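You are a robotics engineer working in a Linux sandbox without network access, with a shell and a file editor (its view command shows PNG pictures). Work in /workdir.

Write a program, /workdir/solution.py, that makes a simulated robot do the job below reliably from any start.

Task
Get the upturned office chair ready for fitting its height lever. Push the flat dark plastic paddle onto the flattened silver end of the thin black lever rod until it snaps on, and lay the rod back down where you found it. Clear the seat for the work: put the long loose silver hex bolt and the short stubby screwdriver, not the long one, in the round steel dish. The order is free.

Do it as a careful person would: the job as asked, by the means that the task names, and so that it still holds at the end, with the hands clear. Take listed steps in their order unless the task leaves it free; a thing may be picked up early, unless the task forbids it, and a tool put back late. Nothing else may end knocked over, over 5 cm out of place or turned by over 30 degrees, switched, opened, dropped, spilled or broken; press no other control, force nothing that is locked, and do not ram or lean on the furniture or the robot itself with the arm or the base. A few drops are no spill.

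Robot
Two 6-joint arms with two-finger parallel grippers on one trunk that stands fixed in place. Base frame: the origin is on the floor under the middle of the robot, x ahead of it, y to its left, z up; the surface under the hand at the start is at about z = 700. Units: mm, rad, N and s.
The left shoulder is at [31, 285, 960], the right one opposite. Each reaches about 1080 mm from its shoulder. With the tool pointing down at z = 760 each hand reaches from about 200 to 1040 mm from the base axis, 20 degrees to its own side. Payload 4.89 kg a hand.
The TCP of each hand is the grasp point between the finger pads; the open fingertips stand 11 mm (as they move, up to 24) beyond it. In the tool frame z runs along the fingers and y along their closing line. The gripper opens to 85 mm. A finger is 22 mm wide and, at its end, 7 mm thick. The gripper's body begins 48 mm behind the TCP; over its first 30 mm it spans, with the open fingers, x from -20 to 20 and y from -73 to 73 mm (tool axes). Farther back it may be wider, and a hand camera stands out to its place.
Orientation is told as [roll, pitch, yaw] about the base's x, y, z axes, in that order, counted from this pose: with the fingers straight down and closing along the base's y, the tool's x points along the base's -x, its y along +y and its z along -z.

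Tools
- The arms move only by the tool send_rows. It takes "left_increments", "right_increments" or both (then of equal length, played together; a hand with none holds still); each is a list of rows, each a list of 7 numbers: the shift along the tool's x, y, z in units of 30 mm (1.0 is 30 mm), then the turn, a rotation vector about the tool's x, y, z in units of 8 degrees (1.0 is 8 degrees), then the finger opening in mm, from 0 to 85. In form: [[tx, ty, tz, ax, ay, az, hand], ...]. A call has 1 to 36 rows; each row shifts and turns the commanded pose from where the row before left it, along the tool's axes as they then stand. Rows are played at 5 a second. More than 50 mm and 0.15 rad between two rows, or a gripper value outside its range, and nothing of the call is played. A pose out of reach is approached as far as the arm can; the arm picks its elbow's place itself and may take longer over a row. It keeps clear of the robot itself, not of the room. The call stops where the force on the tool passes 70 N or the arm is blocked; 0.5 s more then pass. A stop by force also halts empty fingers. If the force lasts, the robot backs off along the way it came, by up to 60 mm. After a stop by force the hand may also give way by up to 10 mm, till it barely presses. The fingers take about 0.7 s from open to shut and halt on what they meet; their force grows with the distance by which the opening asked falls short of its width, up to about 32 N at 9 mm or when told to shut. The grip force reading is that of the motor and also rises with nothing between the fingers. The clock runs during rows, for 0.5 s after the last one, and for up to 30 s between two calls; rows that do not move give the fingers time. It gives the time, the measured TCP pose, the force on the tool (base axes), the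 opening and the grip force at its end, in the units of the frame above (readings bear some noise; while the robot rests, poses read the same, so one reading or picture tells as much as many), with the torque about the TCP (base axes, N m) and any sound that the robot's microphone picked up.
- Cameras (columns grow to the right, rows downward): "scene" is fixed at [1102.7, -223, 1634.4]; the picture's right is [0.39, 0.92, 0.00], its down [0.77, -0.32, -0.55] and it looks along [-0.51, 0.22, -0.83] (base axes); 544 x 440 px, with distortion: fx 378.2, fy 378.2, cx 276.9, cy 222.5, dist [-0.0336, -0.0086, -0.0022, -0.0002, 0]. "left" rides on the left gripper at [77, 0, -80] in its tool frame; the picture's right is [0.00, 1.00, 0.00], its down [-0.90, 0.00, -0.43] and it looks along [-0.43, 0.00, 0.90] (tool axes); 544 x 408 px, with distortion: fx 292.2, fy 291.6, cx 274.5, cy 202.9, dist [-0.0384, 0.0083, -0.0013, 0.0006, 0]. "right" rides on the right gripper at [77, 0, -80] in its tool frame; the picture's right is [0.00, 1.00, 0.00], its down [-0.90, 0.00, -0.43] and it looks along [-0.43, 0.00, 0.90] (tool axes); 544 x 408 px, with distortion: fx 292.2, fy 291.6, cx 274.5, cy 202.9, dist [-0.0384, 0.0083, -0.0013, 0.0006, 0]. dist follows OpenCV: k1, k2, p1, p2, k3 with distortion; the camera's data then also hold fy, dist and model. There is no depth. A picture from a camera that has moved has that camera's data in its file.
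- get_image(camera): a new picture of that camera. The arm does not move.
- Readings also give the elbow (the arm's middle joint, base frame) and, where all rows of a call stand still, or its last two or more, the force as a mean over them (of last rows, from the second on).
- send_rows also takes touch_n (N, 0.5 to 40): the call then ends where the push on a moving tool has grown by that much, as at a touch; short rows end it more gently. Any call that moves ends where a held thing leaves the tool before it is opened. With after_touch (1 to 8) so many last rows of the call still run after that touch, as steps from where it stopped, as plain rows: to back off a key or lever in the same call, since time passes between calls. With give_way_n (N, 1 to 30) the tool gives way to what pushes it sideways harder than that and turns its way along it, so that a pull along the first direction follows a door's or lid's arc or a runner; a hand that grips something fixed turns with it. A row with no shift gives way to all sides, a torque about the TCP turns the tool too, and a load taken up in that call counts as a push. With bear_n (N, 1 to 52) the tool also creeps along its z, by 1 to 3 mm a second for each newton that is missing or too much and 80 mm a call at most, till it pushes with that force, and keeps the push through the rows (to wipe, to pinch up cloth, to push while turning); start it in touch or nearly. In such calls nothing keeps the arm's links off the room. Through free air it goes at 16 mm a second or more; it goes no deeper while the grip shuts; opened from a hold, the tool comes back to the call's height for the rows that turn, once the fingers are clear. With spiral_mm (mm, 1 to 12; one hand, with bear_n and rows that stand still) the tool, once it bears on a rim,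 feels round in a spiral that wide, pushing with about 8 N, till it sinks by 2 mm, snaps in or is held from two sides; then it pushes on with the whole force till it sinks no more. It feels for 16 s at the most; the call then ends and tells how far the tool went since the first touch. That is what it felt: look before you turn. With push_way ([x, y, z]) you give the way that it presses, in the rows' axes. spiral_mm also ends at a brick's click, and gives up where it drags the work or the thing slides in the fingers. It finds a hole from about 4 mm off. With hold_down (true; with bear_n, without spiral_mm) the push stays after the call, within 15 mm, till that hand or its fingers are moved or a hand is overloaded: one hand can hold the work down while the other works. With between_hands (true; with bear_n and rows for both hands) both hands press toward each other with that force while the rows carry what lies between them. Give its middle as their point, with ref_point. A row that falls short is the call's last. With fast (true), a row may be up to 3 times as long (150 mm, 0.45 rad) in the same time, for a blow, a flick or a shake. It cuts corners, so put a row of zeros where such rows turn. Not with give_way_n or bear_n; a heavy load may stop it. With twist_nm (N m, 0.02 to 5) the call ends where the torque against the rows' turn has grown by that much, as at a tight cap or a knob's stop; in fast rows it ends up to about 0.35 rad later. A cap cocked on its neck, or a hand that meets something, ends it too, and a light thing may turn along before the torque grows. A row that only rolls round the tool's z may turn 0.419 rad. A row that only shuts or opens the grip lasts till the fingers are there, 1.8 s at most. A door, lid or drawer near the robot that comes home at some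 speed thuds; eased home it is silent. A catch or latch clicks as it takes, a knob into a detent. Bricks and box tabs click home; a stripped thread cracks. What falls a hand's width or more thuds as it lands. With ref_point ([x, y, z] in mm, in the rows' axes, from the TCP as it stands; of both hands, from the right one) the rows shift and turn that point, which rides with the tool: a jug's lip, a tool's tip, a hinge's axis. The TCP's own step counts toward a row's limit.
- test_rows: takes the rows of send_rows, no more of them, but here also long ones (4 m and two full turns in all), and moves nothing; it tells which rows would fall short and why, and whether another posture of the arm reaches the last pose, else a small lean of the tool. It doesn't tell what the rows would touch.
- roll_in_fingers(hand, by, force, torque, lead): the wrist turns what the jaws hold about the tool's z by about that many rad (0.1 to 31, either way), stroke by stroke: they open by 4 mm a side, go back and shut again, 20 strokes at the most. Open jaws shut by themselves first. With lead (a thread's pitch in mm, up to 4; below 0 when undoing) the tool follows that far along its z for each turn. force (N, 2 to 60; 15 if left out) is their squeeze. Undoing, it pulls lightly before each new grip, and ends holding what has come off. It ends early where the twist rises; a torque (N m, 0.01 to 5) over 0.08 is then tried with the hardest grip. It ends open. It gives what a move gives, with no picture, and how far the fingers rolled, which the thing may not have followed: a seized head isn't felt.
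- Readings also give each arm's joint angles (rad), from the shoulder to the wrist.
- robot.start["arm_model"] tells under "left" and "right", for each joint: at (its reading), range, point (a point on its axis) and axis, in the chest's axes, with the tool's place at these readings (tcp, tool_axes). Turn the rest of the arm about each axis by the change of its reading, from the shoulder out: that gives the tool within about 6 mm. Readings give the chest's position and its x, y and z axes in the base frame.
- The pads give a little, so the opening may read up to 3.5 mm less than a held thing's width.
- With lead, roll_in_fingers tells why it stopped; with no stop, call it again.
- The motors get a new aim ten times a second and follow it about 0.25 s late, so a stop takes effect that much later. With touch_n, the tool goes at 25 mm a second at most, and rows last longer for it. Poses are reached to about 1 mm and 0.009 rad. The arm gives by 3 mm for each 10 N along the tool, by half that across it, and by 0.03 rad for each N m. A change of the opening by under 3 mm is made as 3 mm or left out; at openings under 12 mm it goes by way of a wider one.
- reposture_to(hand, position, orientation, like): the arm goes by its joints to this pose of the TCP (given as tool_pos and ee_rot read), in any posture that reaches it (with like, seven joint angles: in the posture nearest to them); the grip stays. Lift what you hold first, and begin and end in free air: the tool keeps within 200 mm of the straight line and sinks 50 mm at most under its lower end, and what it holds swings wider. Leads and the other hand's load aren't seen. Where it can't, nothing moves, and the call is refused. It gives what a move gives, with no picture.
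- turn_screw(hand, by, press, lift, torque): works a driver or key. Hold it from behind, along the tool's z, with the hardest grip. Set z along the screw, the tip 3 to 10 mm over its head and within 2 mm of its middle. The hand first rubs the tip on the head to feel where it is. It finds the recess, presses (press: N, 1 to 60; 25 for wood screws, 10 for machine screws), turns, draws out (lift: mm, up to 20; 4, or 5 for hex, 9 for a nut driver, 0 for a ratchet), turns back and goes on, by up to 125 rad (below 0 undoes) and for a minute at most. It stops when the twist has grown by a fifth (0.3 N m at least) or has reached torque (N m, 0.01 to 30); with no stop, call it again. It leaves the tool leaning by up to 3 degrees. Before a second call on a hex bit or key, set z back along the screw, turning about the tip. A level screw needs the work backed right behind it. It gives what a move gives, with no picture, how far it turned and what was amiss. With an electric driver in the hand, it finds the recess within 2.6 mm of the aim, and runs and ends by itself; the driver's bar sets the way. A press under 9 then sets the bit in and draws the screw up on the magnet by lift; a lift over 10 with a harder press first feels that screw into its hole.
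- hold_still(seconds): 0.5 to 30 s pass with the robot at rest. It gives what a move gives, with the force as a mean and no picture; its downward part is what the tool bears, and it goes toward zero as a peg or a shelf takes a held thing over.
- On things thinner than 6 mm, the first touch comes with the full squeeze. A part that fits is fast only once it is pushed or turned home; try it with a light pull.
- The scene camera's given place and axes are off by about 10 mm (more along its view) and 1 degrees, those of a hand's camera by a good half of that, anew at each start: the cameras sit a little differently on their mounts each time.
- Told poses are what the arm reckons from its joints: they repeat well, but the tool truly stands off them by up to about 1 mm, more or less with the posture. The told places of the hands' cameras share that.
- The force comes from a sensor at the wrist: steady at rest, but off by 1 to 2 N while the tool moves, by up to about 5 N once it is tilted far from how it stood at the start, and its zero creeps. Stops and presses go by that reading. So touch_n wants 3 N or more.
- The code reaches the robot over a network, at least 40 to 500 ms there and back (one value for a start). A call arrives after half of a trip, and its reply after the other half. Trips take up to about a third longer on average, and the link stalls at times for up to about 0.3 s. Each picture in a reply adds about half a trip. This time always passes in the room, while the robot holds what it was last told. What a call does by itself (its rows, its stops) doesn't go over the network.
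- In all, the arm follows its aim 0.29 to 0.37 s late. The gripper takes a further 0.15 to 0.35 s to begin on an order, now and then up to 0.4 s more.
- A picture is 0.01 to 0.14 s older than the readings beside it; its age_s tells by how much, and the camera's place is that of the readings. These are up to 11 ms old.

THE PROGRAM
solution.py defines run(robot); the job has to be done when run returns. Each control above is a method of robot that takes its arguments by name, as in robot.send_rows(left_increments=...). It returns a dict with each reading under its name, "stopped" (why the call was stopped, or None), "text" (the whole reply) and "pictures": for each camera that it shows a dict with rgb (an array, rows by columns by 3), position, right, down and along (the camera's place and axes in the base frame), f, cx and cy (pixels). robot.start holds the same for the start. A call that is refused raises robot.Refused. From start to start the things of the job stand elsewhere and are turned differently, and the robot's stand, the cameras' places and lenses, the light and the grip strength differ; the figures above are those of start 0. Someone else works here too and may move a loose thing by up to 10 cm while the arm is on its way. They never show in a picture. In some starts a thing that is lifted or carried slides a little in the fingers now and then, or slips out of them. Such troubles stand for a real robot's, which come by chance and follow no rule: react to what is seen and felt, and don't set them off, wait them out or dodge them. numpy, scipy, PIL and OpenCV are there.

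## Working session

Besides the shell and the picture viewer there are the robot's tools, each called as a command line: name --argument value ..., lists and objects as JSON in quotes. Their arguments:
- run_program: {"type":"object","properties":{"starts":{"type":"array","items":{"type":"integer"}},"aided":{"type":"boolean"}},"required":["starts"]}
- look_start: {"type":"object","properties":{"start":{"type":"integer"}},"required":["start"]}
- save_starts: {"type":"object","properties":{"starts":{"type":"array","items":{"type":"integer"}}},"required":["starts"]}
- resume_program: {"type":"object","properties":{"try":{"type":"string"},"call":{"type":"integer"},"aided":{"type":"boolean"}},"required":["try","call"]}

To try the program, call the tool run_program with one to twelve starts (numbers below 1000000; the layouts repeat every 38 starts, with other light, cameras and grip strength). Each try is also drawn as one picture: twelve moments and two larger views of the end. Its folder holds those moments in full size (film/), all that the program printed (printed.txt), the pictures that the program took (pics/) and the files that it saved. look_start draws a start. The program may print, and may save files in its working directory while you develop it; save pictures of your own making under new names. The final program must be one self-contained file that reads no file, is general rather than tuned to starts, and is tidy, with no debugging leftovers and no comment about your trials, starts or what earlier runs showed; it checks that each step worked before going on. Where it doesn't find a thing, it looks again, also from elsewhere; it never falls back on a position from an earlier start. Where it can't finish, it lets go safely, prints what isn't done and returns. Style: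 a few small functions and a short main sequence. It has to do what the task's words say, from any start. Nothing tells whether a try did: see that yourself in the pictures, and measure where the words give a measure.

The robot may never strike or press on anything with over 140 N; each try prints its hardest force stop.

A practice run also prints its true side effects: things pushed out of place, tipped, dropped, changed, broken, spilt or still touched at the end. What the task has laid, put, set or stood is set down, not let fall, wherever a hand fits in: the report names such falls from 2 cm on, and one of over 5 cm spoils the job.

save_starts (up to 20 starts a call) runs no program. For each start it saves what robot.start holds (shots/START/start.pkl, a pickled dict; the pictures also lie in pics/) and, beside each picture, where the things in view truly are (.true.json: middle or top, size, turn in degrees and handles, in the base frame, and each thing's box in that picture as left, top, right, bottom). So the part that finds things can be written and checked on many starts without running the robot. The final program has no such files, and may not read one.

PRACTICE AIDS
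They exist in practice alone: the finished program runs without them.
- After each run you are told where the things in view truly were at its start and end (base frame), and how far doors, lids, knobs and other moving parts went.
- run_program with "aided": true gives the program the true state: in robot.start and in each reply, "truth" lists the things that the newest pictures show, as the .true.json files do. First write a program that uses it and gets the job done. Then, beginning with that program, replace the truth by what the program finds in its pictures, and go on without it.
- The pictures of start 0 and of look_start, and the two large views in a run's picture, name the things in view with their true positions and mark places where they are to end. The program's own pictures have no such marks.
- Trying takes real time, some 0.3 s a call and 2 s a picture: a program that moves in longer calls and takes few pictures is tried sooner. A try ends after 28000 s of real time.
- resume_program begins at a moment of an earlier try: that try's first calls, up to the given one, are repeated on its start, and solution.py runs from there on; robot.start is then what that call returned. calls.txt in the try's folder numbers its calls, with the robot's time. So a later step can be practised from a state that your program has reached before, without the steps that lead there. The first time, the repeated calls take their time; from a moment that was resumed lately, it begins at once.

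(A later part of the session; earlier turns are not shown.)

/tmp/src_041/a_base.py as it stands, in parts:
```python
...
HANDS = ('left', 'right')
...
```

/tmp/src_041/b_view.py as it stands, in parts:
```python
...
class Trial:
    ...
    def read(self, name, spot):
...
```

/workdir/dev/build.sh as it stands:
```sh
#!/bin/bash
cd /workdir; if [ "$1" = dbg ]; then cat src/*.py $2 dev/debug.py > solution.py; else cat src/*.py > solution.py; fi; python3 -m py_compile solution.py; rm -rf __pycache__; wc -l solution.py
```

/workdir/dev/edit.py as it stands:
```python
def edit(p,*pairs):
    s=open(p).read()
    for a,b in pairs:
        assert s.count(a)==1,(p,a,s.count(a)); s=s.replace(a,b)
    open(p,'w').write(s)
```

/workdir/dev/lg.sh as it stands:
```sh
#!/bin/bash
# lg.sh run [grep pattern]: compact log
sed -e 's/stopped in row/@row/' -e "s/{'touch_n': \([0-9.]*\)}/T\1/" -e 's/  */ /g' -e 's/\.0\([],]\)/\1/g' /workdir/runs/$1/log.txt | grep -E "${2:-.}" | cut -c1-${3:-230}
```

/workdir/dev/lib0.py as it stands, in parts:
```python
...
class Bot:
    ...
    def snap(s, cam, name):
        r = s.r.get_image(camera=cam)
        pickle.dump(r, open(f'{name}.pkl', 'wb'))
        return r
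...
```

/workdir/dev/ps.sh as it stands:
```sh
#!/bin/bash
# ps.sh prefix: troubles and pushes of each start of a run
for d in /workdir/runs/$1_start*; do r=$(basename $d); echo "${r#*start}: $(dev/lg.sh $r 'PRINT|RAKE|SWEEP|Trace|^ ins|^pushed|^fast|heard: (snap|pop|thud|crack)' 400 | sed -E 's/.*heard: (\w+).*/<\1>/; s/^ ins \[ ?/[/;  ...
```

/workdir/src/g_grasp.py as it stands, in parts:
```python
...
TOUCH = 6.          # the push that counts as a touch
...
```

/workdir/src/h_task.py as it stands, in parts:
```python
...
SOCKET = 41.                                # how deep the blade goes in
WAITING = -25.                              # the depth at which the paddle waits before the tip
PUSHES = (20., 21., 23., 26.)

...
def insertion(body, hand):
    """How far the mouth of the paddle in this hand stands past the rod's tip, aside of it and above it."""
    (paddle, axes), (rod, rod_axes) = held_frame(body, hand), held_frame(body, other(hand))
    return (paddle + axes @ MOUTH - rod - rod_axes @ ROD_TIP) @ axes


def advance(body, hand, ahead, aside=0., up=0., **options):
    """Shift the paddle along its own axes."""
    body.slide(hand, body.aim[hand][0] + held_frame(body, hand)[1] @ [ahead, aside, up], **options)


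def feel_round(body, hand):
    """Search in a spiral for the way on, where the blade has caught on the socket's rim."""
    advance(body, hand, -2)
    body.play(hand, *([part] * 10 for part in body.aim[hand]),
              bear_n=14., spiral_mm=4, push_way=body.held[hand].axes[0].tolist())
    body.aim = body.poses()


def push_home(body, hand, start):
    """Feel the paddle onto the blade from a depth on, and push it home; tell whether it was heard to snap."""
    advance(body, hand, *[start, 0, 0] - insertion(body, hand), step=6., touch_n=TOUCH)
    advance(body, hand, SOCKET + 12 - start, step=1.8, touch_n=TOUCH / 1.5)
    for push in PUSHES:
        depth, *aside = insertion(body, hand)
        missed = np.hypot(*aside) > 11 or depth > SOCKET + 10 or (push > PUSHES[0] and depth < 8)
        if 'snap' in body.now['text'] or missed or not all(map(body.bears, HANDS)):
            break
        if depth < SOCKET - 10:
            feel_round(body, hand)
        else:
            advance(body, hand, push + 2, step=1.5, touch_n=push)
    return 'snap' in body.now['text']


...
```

```bash
cd /workdir && for s in 139 150 173 105 136; do echo == $s; dev/lg.sh 049_start$s . 300 | sed -n '/PUSH/,/^fast/p' | head -14; done
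```

```text
== 139
#106 PUSH (561.3,-40.8,700 y44.7 s0.00)
 ins [-23.9 -0.4 0.8]
 #107 t248 right 3r T6.0 [ 423. -177.2 760.4] F [ 0.6 -0.1 -0.5] gap 46.0 25.9 
 #108 t252 right 34r T4.0 [ 440.2 -159.3 760.6] F [-0.2 -0.4 -0.5] gap 46.0 25.7 @row 16 (right hand): TOUCH
 ins [16.1 1.1 -0.2]
 #109 t253 right 1r [ 438.8 -160.9 760.7] F [0.1 0.5 0.3] gap 46.0 25.3 
 #110 t266 right 10r {'bear_n': 14, 'spiral_mm': 4} [ 463. -138.9 760.9] F [-1.4 -1.6 -0.1] gap 46.0 25.3 the right tool went since the first touch: [21.6, 19.1, 0.5] @row 10 (right hand): it sank and bears again, or is held from two sides
 ins [40.9 -0.3 0.9]
 #111 t270 right 16r T21.0 [ 474.5 -127.1 758.5] F [-15.4 -15.4 0.7] gap 46.0 25.5 heard: snap
 ins [49.2 0.2 1.2]
pushed True
 #112 t271 right 1r [ 474.3 -127.6 758.6] F [-14.6 -14. 0.5] gap 46.0 25.6 
 #113 t272 right 1r [ 473.5 -127.9 758.8] F [-12.2 -12.8 -0.1] gap 46.0 25.4 
 #114 t272 right 1r [ 473.5 -128.4 759. ] F [-11.7 -11.8 0.1] gap 46.0 26.1 
== 150
#109 PUSH (692.3,-89.1,700 y19.8 s0.00)
 ins [-24.9 -0.4 -1.3]
 #110 t261 right 3r T6.0 [ 508.9 -154.8 764.4] F [-0.2 -0.1 -0.3] gap 46.0 36.5 
 #111 t266 right 34r T4.0 [ 532. -146.6 764.2] F [-0.3 -0.1 -0.6] gap 46.0 36.6 @row 16 (right hand): TOUCH
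 ins [15.5 0.3 -0.4]
 #112 t267 right 1r [ 530.2 -147.7 764.9] F [ 0.5 0.6 -1.5] gap 46.0 36.5 
 #113 t287 right 10r {'bear_n': 14, 'spiral_mm': 4} [ 559.7 -137.6 769.2] F [-6.9 -2.7 -2.7] gap 46.0 36.9 the right tool went since the first touch: [2.1, -0.3, 4.5]
 ins [40.4 -0.2 3.5]
 #114 t291 right 16r T21.0 [ 576.1 -131.5 769.2] F [-23.4 -8.4 2.4] gap 46.0 36.6 heard: snap
 ins [50.7 -0.4 7.1]
pushed True
 #115 t293 right 1r [ 575.8 -131.5 769.5] F [-22.6 -8.4 1.9] gap 46.0 36.5 
 #116 t294 right 1r [ 575. -132. 769.6] F [-19.9 -7.1 1.3] gap 46.0 37.0 
 #117 t295 right 1r [ 574.5 -131.8 769.4] F [-18.4 -7.2 0.9] gap 46.0 36.1 
== 173
#129 PUSH (693.1,-86.7,700 y20.0 s0.00)
 ins [-26.3 -0.3 0.3]
 #130 t275 right 4r T6.0 [ 509.7 -152.4 762.2] F [-0.6 -0.5 0.1] gap 46.1 30.7 
 #131 t279 right 34r T4.0 [ 532.6 -144.2 761.8] F [-1.2 -0.5 -0.1] gap 46.1 30.6 @row 16 (right hand): TOUCH
 ins [14.3 0.7 0.1]
 #132 t280 right 1r [ 530.5 -144.6 761.9] F [-0.2 -0.7 0.4] gap 46.1 30.2 
 #133 t294 right 10r {'bear_n': 14, 'spiral_mm': 4} [ 562.1 -135.4 763.5] F [-2.7 -0.6 -0.2] gap 46.1 30.7 the right tool went since the first touch: [27.5, 8.2, 1.5] @row 10 (right hand): it sank and bears again, or is held from two sides
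 ins [39. -1.1 2.9]
 #134 t298 right 16r T21.0 [ 576.8 -129.4 762. ] F [-20.8 -6.8 0.9] gap 46.1 30.8 heard: snap
 ins [47. -0.7 3.1]
pushed True
 #135 t298 right 1r [ 575.9 -129.7 762. ] F [-18.4 -5.5 0.8] gap 46.1 30.9 
 #136 t299 right 1r [ 575.5 -130. 762. ] F [-17.3 -5.2 0.5] gap 46.1 30.2 
 #137 t300 right 1r [ 574.6 -130.2 762.1] F [-14.7 -4.9 0.1] gap 46.1 30.2 
== 105
#105 PUSH (749.4,-83.1,700 y-0.2 s0.00)
 ins [-24.7 -0.2 -0.9]
 #106 t228 right 3r T6.0 [551.9 -82.8 764.8] F [-1. 0.5 -0.1] gap 46.1 30.6 
 #107 t231 right 34r T4.0 [560.8 -82.8 765.3] F [-2. 0.6 -0.4] gap 46.1 30.7 @row 7 (right hand): TOUCH
 ins [-0.9 -0.2 0.8]
 #108 t232 right 1r [558.2 -82.9 765.1] F [-1.1 0.8 -0.3] gap 46.1 30.3 
 #109 t243 right 10r {'bear_n': 14, 'spiral_mm': 4} [582.3 -78.6 769.1] F [-1.4 0.8 -0.4] gap 46.1 30.9 the right tool went since the first touch: [19.3, 4, 4] @row 10 (right hand): it sank and bears again, or is held from two sides
 ins [14.5 3.2 5.1]
 #110 t244 right 1r [581.1 -78.7 768.9] F [-0.8 0.4 0.1] gap 46.1 30.5 
 #111 t258 right 10r {'bear_n': 14, 'spiral_mm': 4} [612.9 -81.3 769.9] F [-3.5 1.3 -0.3] gap 46.1 31.2 the right tool went since the first touch: [28.8, -2.8, 1] @row 10 (right hand): it sank and bears again, or is held from two sides
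 ins [39.1 0.9 6.3]
 #112 t261 right 17r T23.0 [622.7 -81. 768.5] F [-1.1 2.3 -0.6] gap 46.1 30.5 heard: snap @row 14 (right hand): TOUCH
 ins [40.6 0.7 6.8]
pushed True
== 136
#101 PUSH (693.2,-138.9,700 y19.3 s0.00)
 ins [-25.1 -0.7 1.1]
 #102 t236 right 3r T6.0 [ 509. -203.3 762. ] F [-1.2 -0.1 -0.7] gap 46.0 36.0 
 #103 t243 right 34r T4.0 [ 556.8 -186.6 762.4] F [-0.9 0.6 -0.3] gap 46.0 36.2 @row 30 (right hand): TOUCH
 ins [40.9 -0.3 0. ]
 #104 t246 right 15r T20.0 [ 564.6 -183. 761.6] F [-0.2 1.4 -0.9] gap 46.0 36.1 heard: snap @row 12 (right hand): TOUCH
 ins [42.4 0.2 0.3]
pushed True
 #105 t247 right 1r [ 563.8 -183.4 762.2] F [ 2.7 2.5 -1.7] gap 46.0 36.2 
 #106 t248 right 1r [ 563.4 -184.2 761.9] F [ 3.3 3.5 -1.3] gap 46.0 36.3 
 #107 t249 right 1r [ 564.8 -183.2 762.5] F [ 0.5 2.4 -1.8] gap 46.0 36.9 
fast True
```

```bash
cd /workdir && cp -r src /tmp/src_049 && python3 - <<'EOF'
exec(open('dev/edit.py').read())
edit('src/h_task.py',
("PUSHES = (20., 21., 23., 26.)", "PUSHES = (17.5, 20., 23., 26.)"),
('''def push_home(body, hand, start):
    """Feel the paddle onto the blade from a depth on, and push it home; tell whether it was heard to snap."""
    advance(body, hand, *[start, 0, 0] - insertion(body, hand), step=6., touch_n=TOUCH)
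    advance(body, hand, SOCKET + 12 - start, step=1.8, touch_n=TOUCH / 1.5)
    for push in PUSHES:
        depth, *aside = insertion(body, hand)
        missed = np.hypot(*aside) > 11 or depth > SOCKET + 10 or (push > PUSHES[0] and depth < 8)
        if 'snap' in body.now['text'] or missed or not all(map(body.bears, HANDS)):
            break
        if depth < SOCKET - 10:
            feel_round(body, hand)
        else:
            advance(body, hand, push + 2, step=1.5, touch_n=push)
    return 'snap' in body.now['text']
''', '''def engaged(body, hand, least, most):
    """Whether both parts are still held, in line, with the paddle between these depths."""
    depth, *aside = insertion(body, hand)
    return all(map(body.bears, HANDS)) and np.hypot(*aside) < 11 and least < depth < most


def push_home(body, hand, start):
    """Feel the paddle onto the blade from a depth on, and push it home; tell whether it was heard to snap."""
    advance(body, hand, *[start, 0, 0] - insertion(body, hand), step=6., touch_n=TOUCH)
    advance(body, hand, SOCKET + 12 - start, step=1.8, touch_n=TOUCH / 1.5)
    for least in (WAITING, 8, 8):
        if engaged(body, hand, least, SOCKET - 10):
            feel_round(body, hand)
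    for push in PUSHES:
        if 'snap' not in body.now['text'] and engaged(body, hand, SOCKET - 10, SOCKET + 10):
            advance(body, hand, push, step=1.5, touch_n=push)
    return 'snap' in body.now['text']
'''))
EOF
dev/build.sh dbg && python3 dev/fake.py 0 1 2>&1 | tail -5
```

```text
1601 solution.py
0 bolt:l tilt55 roll0 sk24 hd0 hv90 c58 | stubby:r tilt40 roll0 sk0 hd0 hv90 c17 | site[ 30. -60.  45.  45.] | rod:l tilt0 roll0 sk0 hd0 hv90 c8 | paddle:r tilt0 roll0 sk0 hd0 hv90 c2 | ins[-25.   0.  -0.] 63c 532r 9s
1 bolt:l tilt30 roll0 sk0 hd0 hv90 c18 | stubby:l tilt30 roll0 sk0 hd0 hv90 c16 | site[ 30. -60.  45.  45.] | rod:l tilt0 roll0 sk0 hd0 hv90 c12 | paddle:r tilt0 roll0 sk0 hd0 hv90 c3 | ins[-25.   0.   0.] 63c 523r 8s
```

run_program --starts '[182,183,184,185,186,187,188,189,190,191,192,193]'

```text
start 182: the program ran to its end; ended at 467 s after 217 calls; force stops 0; side effects: none; picture: runs/050_start182/film.png
truly, at the start (base frame, mm): height lever rod middle [586.0, -24.0, 708.0], turned -90.0 degrees; hex bolt middle [1035.0, 25.0, 779.0], turned -104.0 degrees; steel parts dish middle [573.0, 263.0, 721.0], turned 149.0 degrees; stubby screwdriver middle [984.0, 352.0, 786.0], turned 77.0 degrees; castor middle [892.0, 290.0, 1229.0], turned -90.0 degrees; third castor wheel middle [892.0, 287.0, 1245.0], turned to -0.0 degrees (shut 0.0, open 360.0); lever paddle middle [641.0, -200.0, 707.0], turned -90.0 degrees
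truly, at the end (base frame, mm): height lever rod middle [587.0, -24.0, 708.0], turned -90.0 degrees; hex bolt middle [588.0, 256.0, 723.0], turned -119.0 degrees; steel parts dish middle [573.0, 263.0, 721.0], turned 149.0 degrees; stubby screwdriver middle [556.0, 269.0, 730.0], turned -75.0 degrees
truly, parts that move: third castor wheel turns from 0 (shut) to 360 (open) degrees: -0 at the start, -0 to -0 on the way, -0 at the end; tool drawer slides from 0 (shut) to 330 (open) mm: 0 at the start, 0 to 0 on the way, 0 at the end; worn castor wheel turns from 0 (shut) to 360 (open) degrees: -0 at the start, -0 to -0 on the way, -0 at the end; parts drawer slides from 0 (shut) to 330 (open) mm: 0 at the start, 0 to 0 on the way, 0 at the end; tilt tension knob turns from 0 (shut) to 2160 (open) degrees: 720 at the start, 720 to 720 on the way, 720 at the end; gas lift socket turns from 0 (shut) to 12 (open) degrees: -0 at the start, -0 to -0 on the way, -0 at the end; lever keeper screw turns from 0 (shut) to 1080 (open) degrees: 0 at the start, 0 to 0 on the way, 0 at the end; keeper tab washer turns from 0 (shut) to 180 (open) degrees: -0 at the start, -0 to -0 on the way, -0 at the end

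start 183: the program ran to its end; ended at 291 s after 136 calls; force stops 0; side effects: none; picture: runs/050_start183/film.png
truly, at the start (base frame, mm): height lever rod middle [486.0, -74.0, 708.0], turned -90.0 degrees; hex bolt middle [955.0, -41.0, 779.0], turned 34.0 degrees; steel parts dish middle [582.0, 153.0, 721.0], turned 159.0 degrees; stubby screwdriver middle [939.0, 119.0, 786.0], turned -65.0 degrees; sponge middle [695.0, -360.0, 716.0]; lever paddle middle [541.0, -250.0, 707.0], turned -90.0 degrees; near left plate screw middle [957.0, 246.0, 767.0], turned -75.0 degrees; tilt tension knob middle [1035.0, 247.0, 864.0], turned to 720.0 degrees (shut 0.0, open 2160.0); worn castor middle [891.0, -74.0, 1229.0], turned -90.0 degrees; worn castor wheel middle [891.0, -77.0, 1245.0], turned to -0.0 degrees (shut 0.0, open 360.0); gas lift column middle [1058.0, 165.0, 1090.0], slid to 69.2 (shut 0.0, open 100.0); spray bottle middle [730.0, -710.0, 835.0], turned 10.0 degrees; cross-head screwdriver middle [953.0, -244.0, 711.0], turned -22.0 degrees; five-star base middle [1058.0, 165.0, 1168.0], turned to -0.0 degrees (shut 0.0, open 360.0); gas lift socket middle [1050.0, 193.0, 849.0], turned to -0.0 degrees (shut 0.0, open 12.0); spare castor middle [824.0, -634.0, 724.0], turned -60.0 degrees
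truly, at the end (base frame, mm): height lever rod middle [488.0, -75.0, 708.0], turned -90.0 degrees; hex bolt middle [601.0, 149.0, 723.0], turned 44.0 degrees; steel parts dish middle [582.0, 153.0, 721.0], turned 159.0 degrees; stubby screwdriver middle [572.0, 168.0, 730.0], turned -103.0 degrees
truly, parts that move: tilt tension knob turns from 0 (shut) to 2160 (open) degrees: 720 at the start, 720 to 720 on the way, 720 at the end; worn castor wheel turns from 0 (shut) to 360 (open) degrees: -0 at the start, -0 to -0 on the way, 0 at the end; gas lift column slides from 0 (shut) to 100 (open) mm: 69.2 at the start, 69.2 to 69.4 on the way, 69.4 at the end; five-star base turns from 0 (shut) to 360 (open) degrees: -0 at the start, -0 to -0 on the way, -0 at the end; gas lift socket turns from 0 (shut) to 12 (open) degrees: -0 at the start, -0 to -0 on the way, -0 at the end; third castor wheel turns from 0 (shut) to 360 (open) degrees: -0 at the start, -0 to -0 on the way, -0 at the end; tool drawer slides from 0 (shut) to 330 (open) mm: 0 at the start, 0 to 0 on the way, 0 at the end; parts drawer slides from 0 (shut) to 330 (open) mm: 0 at the start, 0 to 0 on the way, 0 at the end

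start 184: the program ran to its end; ended at 299 s after 137 calls; force stops 0; side effects: none; picture: runs/050_start184/film.png
truly, at the start (base frame, mm): height lever rod middle [586.0, -124.0, 708.0], turned -90.0 degrees; hex bolt middle [1054.0, -107.0, 779.0], turned -155.0 degrees; steel parts dish middle [747.0, 58.0, 721.0], turned -92.0 degrees; stubby screwdriver middle [975.0, 153.0, 786.0], turned -160.0 degrees; lever paddle middle [641.0, -300.0, 707.0], turned -90.0 degrees; sponge middle [795.0, -410.0, 716.0]; near left plate screw middle [1057.0, 196.0, 767.0], turned -75.0 degrees; tool drawer middle [667.0, 64.0, 591.0], slid to 0.0 (shut 0.0, open 330.0)
truly, at the end (base frame, mm): height lever rod middle [586.0, -125.0, 708.0], turned -90.0 degrees; hex bolt middle [767.0, 55.0, 723.0], turned -137.0 degrees; steel parts dish middle [747.0, 58.0, 721.0], turned -92.0 degrees; stubby screwdriver middle [729.0, 63.0, 730.0], turned -105.0 degrees
truly, parts that move: tool drawer slides from 0 (shut) to 330 (open) mm: 0 at the start, 0 to 0 on the way, 0 at the end; third castor wheel turns from 0 (shut) to 360 (open) degrees: -0 at the start, -0 to -0 on the way, -0 at the end; worn castor wheel turns from 0 (shut) to 360 (open) degrees: -0 at the start, -0 to -0 on the way, -0 at the end; tilt tension knob turns from 0 (shut) to 2160 (open) degrees: 720 at the start, 720 to 720 on the way, 720 at the end; gas lift socket turns from 0 (shut) to 12 (open) degrees: -0 at the start, -0 to -0 on the way, -0 at the end; lever keeper screw turns from 0 (shut) to 1080 (open) degrees: 0 at the start, 0 to 0 on the way, 0 at the end; keeper tab washer turns from 0 (shut) to 180 (open) degrees: -0 at the start, -0 to -0 on the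 way, -0 at the end; five-star base turns from 0 (shut) to 360 (open) degrees: -0 at the start, -0 to -0 on the way, -0 at the end

start 185: the program ran to its end; ended at 301 s after 139 calls; force stops 0; side effects: none; picture: runs/050_start185/film.png
truly, at the start (base frame, mm): height lever rod middle [536.0, -24.0, 708.0], turned -90.0 degrees; hex bolt middle [973.0, 406.0, 779.0], turned -120.0 degrees; steel parts dish middle [577.0, 162.0, 721.0], turned -37.0 degrees; stubby screwdriver middle [1022.0, 68.0, 786.0], turned 99.0 degrees; lever paddle middle [591.0, -200.0, 707.0], turned -90.0 degrees; castor middle [843.0, 290.0, 1229.0], turned -90.0 degrees; worn castor middle [941.0, -24.0, 1229.0], turned -90.0 degrees; third castor wheel middle [843.0, 287.0, 1245.0], turned to -0.0 degrees (shut 0.0, open 360.0); worn castor wheel middle [941.0, -27.0, 1245.0], turned to -0.0 degrees (shut 0.0, open 360.0); sponge middle [745.0, -310.0, 716.0]
truly, at the end (base frame, mm): height lever rod middle [537.0, -24.0, 708.0], turned -90.0 degrees; hex bolt middle [592.0, 173.0, 723.0], turned -92.0 degrees; steel parts dish middle [577.0, 162.0, 721.0], turned -37.0 degrees; stubby screwdriver middle [564.0, 148.0, 730.0], turned -46.0 degrees
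truly, parts that move: third castor wheel turns from 0 (shut) to 360 (open) degrees: -0 at the start, -0 to -0 on the way, -0 at the end; worn castor wheel turns from 0 (shut) to 360 (open) degrees: -0 at the start, -0 to -0 on the way, 0 at the end; tool drawer slides from 0 (shut) to 330 (open) mm: 0 at the start, 0 to 0 on the way, 0 at the end; tilt tension knob turns from 0 (shut) to 2160 (open) degrees: 720 at the start, 720 to 720 on the way, 720 at the end; gas lift socket turns from 0 (shut) to 12 (open) degrees: -0 at the start, -0 to -0 on the way, -0 at the end; gas lift column slides from 0 (shut) to 100 (open) mm: 69.2 at the start, 69.2 to 69.4 on the way, 69.4 at the end; lever keeper screw turns from 0 (shut) to 1080 (open) degrees: 0 at the start, 0 to 0 on the way, 0 at the end; keeper tab washer turns from 0 (shut) to 180 (open) degrees: -0 at the start, -0 to -0 on the way, -0 at the end

start 186: the program ran to its end; ended at 329 s after 153 calls; force stops 0; side effects: none; picture: runs/050_start186/film.png
truly, at the start (base frame, mm): height lever rod middle [486.0, -74.0, 708.0], turned -90.0 degrees; hex bolt middle [849.0, 219.0, 779.0], turned -42.0 degrees; steel parts dish middle [596.0, 132.0, 721.0], turned 63.0 degrees; stubby screwdriver middle [965.0, -25.0, 786.0], turned 154.0 degrees; sponge middle [695.0, -360.0, 716.0]; lever paddle middle [541.0, -250.0, 707.0], turned -90.0 degrees; worn castor middle [891.0, -74.0, 1229.0], turned -90.0 degrees; worn castor wheel middle [891.0, -77.0, 1245.0], turned to -0.0 degrees (shut 0.0, open 360.0); cross-head screwdriver middle [953.0, -244.0, 711.0], turned -22.0 degrees; near left plate screw middle [957.0, 246.0, 767.0], turned -75.0 degrees
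truly, at the end (base frame, mm): height lever rod middle [488.0, -75.0, 708.0], turned -90.0 degrees; hex bolt middle [615.0, 132.0, 723.0], turned -61.0 degrees; steel parts dish middle [596.0, 132.0, 721.0], turned 63.0 degrees; stubby screwdriver middle [584.0, 128.0, 730.0], turned 15.0 degrees
truly, parts that move: worn castor wheel turns from 0 (shut) to 360 (open) degrees: -0 at the start, -0 to -0 on the way, 0 at the end; third castor wheel turns from 0 (shut) to 360 (open) degrees: -0 at the start, -0 to -0 on the way, -0 at the end; tool drawer slides from 0 (shut) to 330 (open) mm: 0 at the start, 0 to 0 on the way, 0 at the end; tilt tension knob turns from 0 (shut) to 2160 (open) degrees: 720 at the start, 720 to 720 on the way, 720 at the end; gas lift socket turns from 0 (shut) to 12 (open) degrees: -0 at the start, -0 to -0 on the way, -0 at the end; lever keeper screw turns from 0 (shut) to 1080 (open) degrees: 0 at the start, 0 to 0 on the way, 0 at the end; keeper tab washer turns from 0 (shut) to 180 (open) degrees: -0 at the start, -0 to -0 on the way, -0 at the end; five-star base turns from 0 (shut) to 360 (open) degrees: -0 at the start, -0 to -0 on the way, -0 at the end

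start 187: the program ran to its end; ended at 363 s after 152 calls; force stops 0; side effects: none; picture: runs/050_start187/film.png
truly, at the start (base frame, mm): height lever rod middle [486.0, -74.0, 708.0], turned -90.0 degrees; hex bolt middle [952.0, 75.0, 779.0], turned -111.0 degrees; steel parts dish middle [490.0, 297.0, 721.0], turned -170.0 degrees; stubby screwdriver middle [929.0, -11.0, 786.0], turned -5.0 degrees; castor middle [793.0, 240.0, 1229.0], turned -90.0 degrees; third castor wheel middle [793.0, 237.0, 1245.0], turned to -0.0 degrees (shut 0.0, open 360.0); lever paddle middle [541.0, -250.0, 707.0], turned -90.0 degrees; worn castor middle [891.0, -74.0, 1229.0], turned -90.0 degrees; worn castor wheel middle [891.0, -77.0, 1245.0], turned to -0.0 degrees (shut 0.0, open 360.0); sponge middle [695.0, -360.0, 716.0]
truly, at the end (base frame, mm): height lever rod middle [486.0, -74.0, 708.0], turned -90.0 degrees; hex bolt middle [491.0, 301.0, 723.0], turned -44.0 degrees; steel parts dish middle [490.0, 297.0, 721.0], turned -170.0 degrees; stubby screwdriver middle [468.0, 293.0, 730.0], turned 137.0 degrees
truly, parts that move: third castor wheel turns from 0 (shut) to 360 (open) degrees: -0 at the start, -0 to -0 on the way, -0 at the end; worn castor wheel turns from 0 (shut) to 360 (open) degrees: -0 at the start, -0 to -0 on the way, -0 at the end; tool drawer slides from 0 (shut) to 330 (open) mm: 0 at the start, 0 to 0 on the way, 0 at the end; tilt tension knob turns from 0 (shut) to 2160 (open) degrees: 720 at the start, 720 to 720 on the way, 720 at the end; gas lift socket turns from 0 (shut) to 12 (open) degrees: -0 at the start, -0 to -0 on the way, -0 at the end; gas lift column slides from 0 (shut) to 100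 (open) mm: 69.2 at the start, 69.2 to 69.4 on the way, 69.4 at the end; keeper tab washer turns from 0 (shut) to 180 (open) degrees: -0 at the start, -0 to -0 on the way, -0 at the end; lever keeper screw turns from 0 (shut) to 1080 (open) degrees: 0 at the start, 0 to 0 on the way, 0 at the end

start 188: the program ran to its end; ended at 308 s after 137 calls; force stops 0; side effects: none; picture: runs/050_start188/film.png
truly, at the start (base frame, mm): height lever rod middle [536.0, -74.0, 708.0], turned -90.0 degrees; hex bolt middle [994.0, 352.0, 779.0], turned -168.0 degrees; steel parts dish middle [599.0, 288.0, 721.0], turned -31.0 degrees; stubby screwdriver middle [917.0, 150.0, 786.0], turned 171.0 degrees; lever paddle middle [591.0, -250.0, 707.0], turned -90.0 degrees; castor middle [843.0, 240.0, 1229.0], turned -90.0 degrees; third castor wheel middle [843.0, 237.0, 1245.0], turned to -0.0 degrees (shut 0.0, open 360.0); sponge middle [745.0, -360.0, 716.0]; worn castor middle [941.0, -74.0, 1229.0], turned -90.0 degrees; worn castor wheel middle [941.0, -77.0, 1245.0], turned to -0.0 degrees (shut 0.0, open 360.0)
truly, at the end (base frame, mm): height lever rod middle [537.0, -75.0, 708.0], turned -90.0 degrees; hex bolt middle [618.0, 285.0, 723.0], turned -136.0 degrees; steel parts dish middle [599.0, 288.0, 721.0], turned -31.0 degrees; stubby screwdriver middle [581.0, 283.0, 730.0], turned -90.0 degrees
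truly, parts that move: third castor wheel turns from 0 (shut) to 360 (open) degrees: -0 at the start, -0 to -0 on the way, -0 at the end; worn castor wheel turns from 0 (shut) to 360 (open) degrees: -0 at the start, -0 to -0 on the way, 0 at the end; tool drawer slides from 0 (shut) to 330 (open) mm: 0 at the start, 0 to 0 on the way, 0 at the end; tilt tension knob turns from 0 (shut) to 2160 (open) degrees: 720 at the start, 720 to 720 on the way, 720 at the end; gas lift socket turns from 0 (shut) to 12 (open) degrees: -0 at the start, -0 to -0 on the way, -0 at the end; gas lift column slides from 0 (shut) to 100 (open) mm: 69.2 at the start, 69.2 to 69.4 on the way, 69.4 at the end; lever keeper screw turns from 0 (shut) to 1080 (open) degrees: 0 at the start, 0 to 0 on the way, 0 at the end; keeper tab washer turns from 0 (shut) to 180 (open) degrees: -0 at the start, -0 to -0 on the way, -0 at the end

start 189: the program ran to its end; ended at 345 s after 140 calls; force stops 0; side effects: none; picture: runs/050_start189/film.png
truly, at the start (base frame, mm): height lever rod middle [586.0, -124.0, 708.0], turned -90.0 degrees; hex bolt middle [1004.0, 154.0, 779.0], turned 83.0 degrees; steel parts dish middle [712.0, 286.0, 721.0], turned -150.0 degrees; stubby screwdriver middle [984.0, 77.0, 786.0], turned 5.0 degrees; lever paddle middle [641.0, -300.0, 707.0], turned -90.0 degrees; castor middle [893.0, 190.0, 1229.0], turned -90.0 degrees; third castor wheel middle [893.0, 187.0, 1245.0], turned to -0.0 degrees (shut 0.0, open 360.0); sponge middle [795.0, -410.0, 716.0]
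truly, at the end (base frame, mm): height lever rod middle [587.0, -127.0, 708.0], turned -90.0 degrees; hex bolt middle [726.0, 296.0, 723.0], turned 164.0 degrees; steel parts dish middle [712.0, 286.0, 721.0], turned -150.0 degrees; stubby screwdriver middle [703.0, 269.0, 730.0], turned 122.0 degrees
truly, parts that move: third castor wheel turns from 0 (shut) to 360 (open) degrees: -0 at the start, -0 to -0 on the way, -0 at the end; tool drawer slides from 0 (shut) to 330 (open) mm: 0 at the start, 0 to 0 on the way, 0 at the end; worn castor wheel turns from 0 (shut) to 360 (open) degrees: -0 at the start, -0 to -0 on the way, -0 at the end; tilt tension knob turns from 0 (shut) to 2160 (open) degrees: 720 at the start, 720 to 720 on the way, 720 at the end; gas lift socket turns from 0 (shut) to 12 (open) degrees: -0 at the start, -0 to -0 on the way, -0 at the end; gas lift column slides from 0 (shut) to 100 (open) mm: 69.2 at the start, 69.2 to 69.4 on the way, 69.4 at the end; lever keeper screw turns from 0 (shut) to 1080 (open) degrees: 0 at the start, 0 to 0 on the way, 0 at the end; keeper tab washer turns from 0 (shut) to 180 (open) degrees: -0 at the start, -0 to -0 on the way, -0 at the end

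start 190: the program ran to its end; ended at 332 s after 155 calls; force stops 0; side effects: none; picture: runs/050_start190/film.png
truly, at the start (base frame, mm): height lever rod middle [386.0, -124.0, 708.0], turned -90.0 degrees; hex bolt middle [845.0, 163.0, 779.0], turned 5.0 degrees; steel parts dish middle [470.0, 249.0, 721.0], turned 42.0 degrees; stubby screwdriver middle [976.0, -78.0, 786.0], turned -105.0 degrees; castor middle [693.0, 190.0, 1229.0], turned -90.0 degrees; third castor wheel middle [693.0, 187.0, 1245.0], turned to -0.0 degrees (shut 0.0, open 360.0); worn castor middle [791.0, -124.0, 1229.0], turned -90.0 degrees; worn castor wheel middle [791.0, -127.0, 1245.0], turned to -0.0 degrees (shut 0.0, open 360.0); sponge middle [595.0, -410.0, 716.0]; cross-head screwdriver middle [853.0, -294.0, 711.0], turned -22.0 degrees; gas lift column middle [958.0, 115.0, 1090.0], slid to 69.2 (shut 0.0, open 100.0); five-star base middle [958.0, 115.0, 1168.0], turned to -0.0 degrees (shut 0.0, open 360.0); tilt tension knob middle [935.0, 197.0, 864.0], turned to 720.0 degrees (shut 0.0, open 2160.0); near left plate screw middle [857.0, 196.0, 767.0], turned -75.0 degrees; lever paddle middle [441.0, -300.0, 707.0], turned -90.0 degrees; gas lift socket middle [950.0, 143.0, 849.0], turned to -0.0 degrees (shut 0.0, open 12.0)
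truly, at the end (base frame, mm): height lever rod middle [386.0, -125.0, 708.0], turned -90.0 degrees; hex bolt middle [500.0, 232.0, 723.0], turned 43.0 degrees; steel parts dish middle [470.0, 249.0, 721.0], turned 42.0 degrees; stubby screwdriver middle [474.0, 247.0, 730.0], turned -15.0 degrees; castor middle [693.0, 190.0, 1229.0], turned -90.0 degrees; third castor wheel middle [693.0, 187.0, 1245.0], turned to 0.0 degrees (shut 0.0, open 360.0)
truly, parts that move: third castor wheel turns from 0 (shut) to 360 (open) degrees: -0 at the start, -0 to -0 on the way, 0 at the end; worn castor wheel turns from 0 (shut) to 360 (open) degrees: -0 at the start, -0 to -0 on the way, 0 at the end; gas lift column slides from 0 (shut) to 100 (open) mm: 69.2 at the start, 69.2 to 69.4 on the way, 69.4 at the end; five-star base turns from 0 (shut) to 360 (open) degrees: -0 at the start, -0 to -0 on the way, -0 at the end; tilt tension knob turns from 0 (shut) to 2160 (open) degrees: 720 at the start, 720 to 720 on the way, 720 at the end; gas lift socket turns from 0 (shut) to 12 (open) degrees: -0 at the start, -0 to -0 on the way, -0 at the end; tool drawer slides from 0 (shut) to 330 (open) mm: 0 at the start, 0 to 0 on the way, 0 at the end; lever keeper screw turns from 0 (shut) to 1080 (open) degrees: 0 at the start, 0 to 0 on the way, 0 at the end

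start 191: the program ran to its end; ended at 320 s after 139 calls; force stops 0; side effects: none; picture: runs/050_start191/film.png
truly, at the start (base frame, mm): height lever rod middle [586.0, -124.0, 708.0], turned -90.0 degrees; hex bolt middle [973.0, 184.0, 779.0], turned 13.0 degrees; steel parts dish middle [617.0, 241.0, 721.0], turned -94.0 degrees; stubby screwdriver middle [970.0, 88.0, 786.0], turned 153.0 degrees; castor middle [893.0, 190.0, 1229.0], turned -90.0 degrees; third castor wheel middle [893.0, 187.0, 1245.0], turned to -0.0 degrees (shut 0.0, open 360.0); lever paddle middle [641.0, -300.0, 707.0], turned -90.0 degrees
truly, at the end (base frame, mm): height lever rod middle [586.0, -123.0, 708.0], turned -90.0 degrees; hex bolt middle [634.0, 234.0, 723.0], turned 43.0 degrees; steel parts dish middle [617.0, 241.0, 721.0], turned -94.0 degrees; stubby screwdriver middle [605.0, 248.0, 730.0], turned -105.0 degrees
truly, parts that move: third castor wheel turns from 0 (shut) to 360 (open) degrees: -0 at the start, -0 to -0 on the way, -0 at the end; tool drawer slides from 0 (shut) to 330 (open) mm: 0 at the start, 0 to 0 on the way, 0 at the end; worn castor wheel turns from 0 (shut) to 360 (open) degrees: -0 at the start, -0 to -0 on the way, -0 at the end; tilt tension knob turns from 0 (shut) to 2160 (open) degrees: 720 at the start, 720 to 720 on the way, 720 at the end; gas lift socket turns from 0 (shut) to 12 (open) degrees: -0 at the start, -0 to -0 on the way, -0 at the end; lever keeper screw turns from 0 (shut) to 1080 (open) degrees: 0 at the start, 0 to 0 on the way, 0 at the end; keeper tab washer turns from 0 (shut) to 180 (open) degrees: -0 at the start, -0 to -0 on the way, -0 at the end; five-star base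 turns from 0 (shut) to 360 (open) degrees: -0 at the start, -0 to -0 on the way, -0 at the end

start 192: the program ran to its end; ended at 323 s after 141 calls; force stops 0; side effects: none; picture: runs/050_start192/film.png
truly, at the start (base frame, mm): height lever rod middle [486.0, -74.0, 708.0], turned -90.0 degrees; hex bolt middle [984.0, 353.0, 779.0], turned -50.0 degrees; steel parts dish middle [472.0, 306.0, 721.0], turned -81.0 degrees; stubby screwdriver middle [946.0, 112.0, 786.0], turned 147.0 degrees; lever paddle middle [541.0, -250.0, 707.0], turned -90.0 degrees; castor middle [793.0, 240.0, 1229.0], turned -90.0 degrees; third castor wheel middle [793.0, 237.0, 1245.0], turned to -0.0 degrees (shut 0.0, open 360.0); sponge middle [695.0, -360.0, 716.0]; worn castor middle [891.0, -74.0, 1229.0], turned -90.0 degrees; worn castor wheel middle [891.0, -77.0, 1245.0], turned to -0.0 degrees (shut 0.0, open 360.0)
truly, at the end (base frame, mm): height lever rod middle [487.0, -76.0, 708.0], turned -90.0 degrees; hex bolt middle [492.0, 307.0, 723.0], turned -121.0 degrees; steel parts dish middle [472.0, 306.0, 721.0], turned -81.0 degrees; stubby screwdriver middle [458.0, 302.0, 730.0], turned -91.0 degrees
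truly, parts that move: third castor wheel turns from 0 (shut) to 360 (open) degrees: -0 at the start, -0 to -0 on the way, -0 at the end; worn castor wheel turns from 0 (shut) to 360 (open) degrees: -0 at the start, -0 to -0 on the way, -0 at the end; tool drawer slides from 0 (shut) to 330 (open) mm: 0 at the start, 0 to 0 on the way, 0 at the end; tilt tension knob turns from 0 (shut) to 2160 (open) degrees: 720 at the start, 720 to 720 on the way, 720 at the end; gas lift socket turns from 0 (shut) to 12 (open) degrees: -0 at the start, -0 to -0 on the way, -0 at the end; gas lift column slides from 0 (shut) to 100 (open) mm: 69.2 at the start, 69.2 to 69.4 on the way, 69.4 at the end; keeper tab washer turns from 0 (shut) to 180 (open) degrees: -0 at the start, -0 to -0 on the way, -0 at the end; lever keeper screw turns from 0 (shut) to 1080 (open) degrees: 0 at the start, 0 to 0 on the way, 0 at the end

start 193: the program ran to its end; ended at 306 s after 149 calls; force stops 0; side effects: none; picture: runs/050_start193/film.png
truly, at the start (base frame, mm): height lever rod middle [536.0, -24.0, 708.0], turned -90.0 degrees; hex bolt middle [880.0, 380.0, 779.0], turned -39.0 degrees; steel parts dish middle [619.0, 180.0, 721.0], turned -49.0 degrees; stubby screwdriver middle [1011.0, 167.0, 786.0], turned 38.0 degrees; castor middle [843.0, 290.0, 1229.0], turned -90.0 degrees; third castor wheel middle [843.0, 287.0, 1245.0], turned to -0.0 degrees (shut 0.0, open 360.0); lever paddle middle [591.0, -200.0, 707.0], turned -90.0 degrees; worn castor middle [941.0, -24.0, 1229.0], turned -90.0 degrees; worn castor wheel middle [941.0, -27.0, 1245.0], turned to -0.0 degrees (shut 0.0, open 360.0)
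truly, at the end (base frame, mm): height lever rod middle [536.0, -24.0, 708.0], turned -90.0 degrees; hex bolt middle [638.0, 185.0, 723.0], turned -106.0 degrees; steel parts dish middle [619.0, 180.0, 721.0], turned -49.0 degrees; stubby screwdriver middle [601.0, 179.0, 730.0], turned 60.0 degrees
truly, parts that move: third castor wheel turns from 0 (shut) to 360 (open) degrees: -0 at the start, -0 to -0 on the way, -0 at the end; worn castor wheel turns from 0 (shut) to 360 (open) degrees: -0 at the start, -0 to -0 on the way, -0 at the end; tool drawer slides from 0 (shut) to 330 (open) mm: 0 at the start, 0 to 0 on the way, 0 at the end; tilt tension knob turns from 0 (shut) to 2160 (open) degrees: 720 at the start, 720 to 720 on the way, 720 at the end; gas lift socket turns from 0 (shut) to 12 (open) degrees: -0 at the start, -0 to -0 on the way, -0 at the end; gas lift column slides from 0 (shut) to 100 (open) mm: 69.2 at the start, 69.2 to 69.4 on the way, 69.4 at the end; lever keeper screw turns from 0 (shut) to 1080 (open) degrees: 0 at the start, 0 to 0 on the way, 0 at the end; keeper tab washer turns from 0 (shut) to 180 (open) degrees: -0 at the start, -0 to -0 on the way, -0 at the end
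```

```bash
cd /workdir && dev/ps.sh 050; dev/lg.sh 050_start182 'PICK|PRINT|RECOVER|heard|SET|sight' 200
```

```text
182: [-26.1 1.2 1.2] [0.1 1. -0. ] [77.4 -3. -3.9] [77.4 -3. -3.9] [77.4 -3. -3.9] [77.4 -3. -3.9] [77.4 -3. -3.9] [77.4 -3. -3.9] pF fF [54.1 -3.2 -3.9] the paddle did not go on. [-25.2 -0.3 -0.3] [40.5 -0.3 0.7] [40.5 -0.3 0.7] [40.5 -0.3 0.7] [40.5 -0.3 0.7] <snap> pT fT Done. 
183: [-23.6 -0.6 0.9] [41.6 -0.5 0.3] [41.6 -0.5 0.3] [41.6 -0.5 0.3] [41.6 -0.5 0.3] <snap> pT fT Done. 
184: [-25. 0.2 0.6] [40.7 -0.1 -0.7] [40.7 -0.1 -0.7] [40.7 -0.1 -0.7] [40.7 -0.1 -0.7] <snap> pT fT Done. 
185: [-25.8 0.7 1.5] [40.6 -0.3 -0.3] [40.6 -0.3 -0.3] [40.6 -0.3 -0.3] [40.6 -0.3 -0.3] <snap> pT fT Done. 
186: the bolt has moved. [-25.1 -1.6 0.4] [40.2 -0.6 0.3] [40.2 -0.6 0.3] [40.2 -0.6 0.3] [40.2 -0.6 0.3] <snap> pT fT Done. 
187: [-25.5 -0.8 -1.6] [15.5 0. -0.6] <snap> [42.5 -0.6 1.7] [42.5 -0.6 1.7] pT fT Done. 
188: [-24.8 -0.1 -0.8] [40.6 0.2 -1.2] [40.6 0.2 -1.2] [40.6 0.2 -1.2] [40.6 0.2 -1.2] <snap> pT fT Done. 
189: [-24.2 -1.4 -0.1] [16.4 -0.1 -0.6] [42.2 0.1 1.2] [42.2 0.1 1.2] [42.2 0.1 1.2] <snap> pT fT Done. 
190: [-24.6 -0.8 -1.8] [40.3 0.3 0.2] [40.3 0.3 0.2] [40.3 0.3 0.2] [40.3 0.3 0.2] <snap> pT fT Done. 
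191: [-25.4 0.6 0.6] [15.2 -0.2 0.8] [39.9 1.1 0.9] [39.9 1.1 0.9] [39.9 1.1 0.9] <snap> pT fT Done. 
192: [-25.1 -0.4 -0.7] [0.1 0.2 -0.2] [40.8 -0.3 1.7] [40.8 -0.3 1.7] [40.8 -0.3 1.7] <snap> pT fT Done. 
193: the bolt has moved. [-23.8 -1. -0.9] [41.2 -1.2 -0.1] [41.2 -1.2 -0.1] [41.2 -1.2 -0.1] [41.2 -1.2 -0.1] <snap> pT fT Done. 
 #27 sight bolt r280 (978.6,450.3,770 y14.7 s0.71) 
 #27 sight stubby r280 (985.2,352.6,770 y76.6 s0.92) 
 #30 sight dish r260 (330.9,-169.4,700 y0.0 s0.35) 
 #33 sight dish r260 (569,267.2,700 y0.0 s0.75) 
 #35 sight dish r130 (575.6,262.8,700 y0.0 s0.77) 
 #39 sight bolt r130 (993.9,377.4,770 y-104.5 s0.49) 
 #41 sight bolt r260 (994.9,377.6,770 y-99.3 s0.60) 
 #43 sight bolt r260 (1054.7,496.9,700 y5.2 s0.65) 
 #45 sight bolt r260 (976.7,449.7,770 y15.5 s0.67) 
 #47 sight bolt r260 (988.6,380.9,770 y-110.4 s0.60) 
 #49 sight bolt r260 (495.8,299.2,700 y-144.3 s0.52) 
 #51 sight bolt r260 (498.7,319.5,700 y-139.8 s0.66) 
 #53 sight bolt r260 (1035.4,23.8,770 y-102.0 s0.88) 
 #57 sight bolt r130 (1036,25.5,770 y-101.9 s0.90) 
#57 PICK bolt left tilt45 roll0 sk0 (0, 6, 58, 76, 90, 30.0) hv90 c63
 #66 sight dish r120 (576.5,264.1,700 y0.0 s0.63) 
#66 SET [589.9 254.6 738.7]
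 #76 sight bolt r130 (588.7,256.5,714 y-118.3 s0.91) 
 #78 sight dish r130 (575.4,261.7,700 y0.0 s0.81) 
 #80 sight stubby r130 (984.4,352.5,770 y76.5 s0.96) 
#80 PICK stubby left tilt10 roll-10 sk0 (-20, 15, 32, 52, 0, 0.0) hv45 c20
 #90 sight dish r120 (574.5,264.1,700 y0.0 s0.51) 
#90 SET [553.1 286.8 741.9]
 #98 sight stubby r130 (557,269.7,714 y-75.4 s1.08) 
 #100 sight rod r260 (586.2,-23.8,700 y-0.4 s0.92) 
 #102 sight rod r130 (586.1,-24.5,700 y-0.3 s0.93) 
 #104 sight paddle r260 (642.1,-200.2,700 y-0.0 s0.76) 
 #106 sight paddle r130 (642,-200.5,700 y0.1 s0.73) 
#106 PICK rod left tilt0 roll0 sk0 (-20, 7.2, 8, 30, 0, 0.0) hv90 c4
#114 PICK paddle right tilt30 roll0 sk0 (-12, 7, 46, 66, 0, 0.0) hv90 c20
PRINT Trouble: the paddle did not go on.
#147 RECOVER
#149 SET [ 627.2 -200.5 725.9]
#157 SET [731.3 -86.8 726. ]
 #165 sight rod r130 (752,-86.9,700 y-0.4 s0.95) 
 #167 sight paddle r130 (643.7,-200,700 y0.9 s0.72) 
#167 PICK rod left tilt0 roll0 sk0 (-20, 7.2, 8, 30, 0, 0.0) hv90 c4
#175 PICK paddle right tilt30 roll0 sk0 (-12, 7, 46, 66, 0, 0.0) hv90 c20
 #186 t408 right 12r T17.5 [611.5 -83.5 763.8] F [-0.4 0.5 -1.8] gap 46.0 27.6 heard: snap @row 11 (right hand): TOUCH
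#195 SET [566.1 -24.4 726. ]
 #203 sight lever r130 (587.7,-24.4,700 y-0.4 s0.91) 
 #205 sight dish r130 (574.5,266.2,700 y0.0 s0.77) 
 #209 sight bolt r130 (591.1,257.1,714 y-117.0 s0.88) 
 #211 sight dish r130 (574.7,265.6,700 y0.0 s0.74) 
 #213 sight stubby r130 (556.6,269.6,714 y-75.0 s1.05) 
 #215 sight lever r130 (587.8,-24.2,700 y-0.3 s0.91) 
PRINT Done.
```

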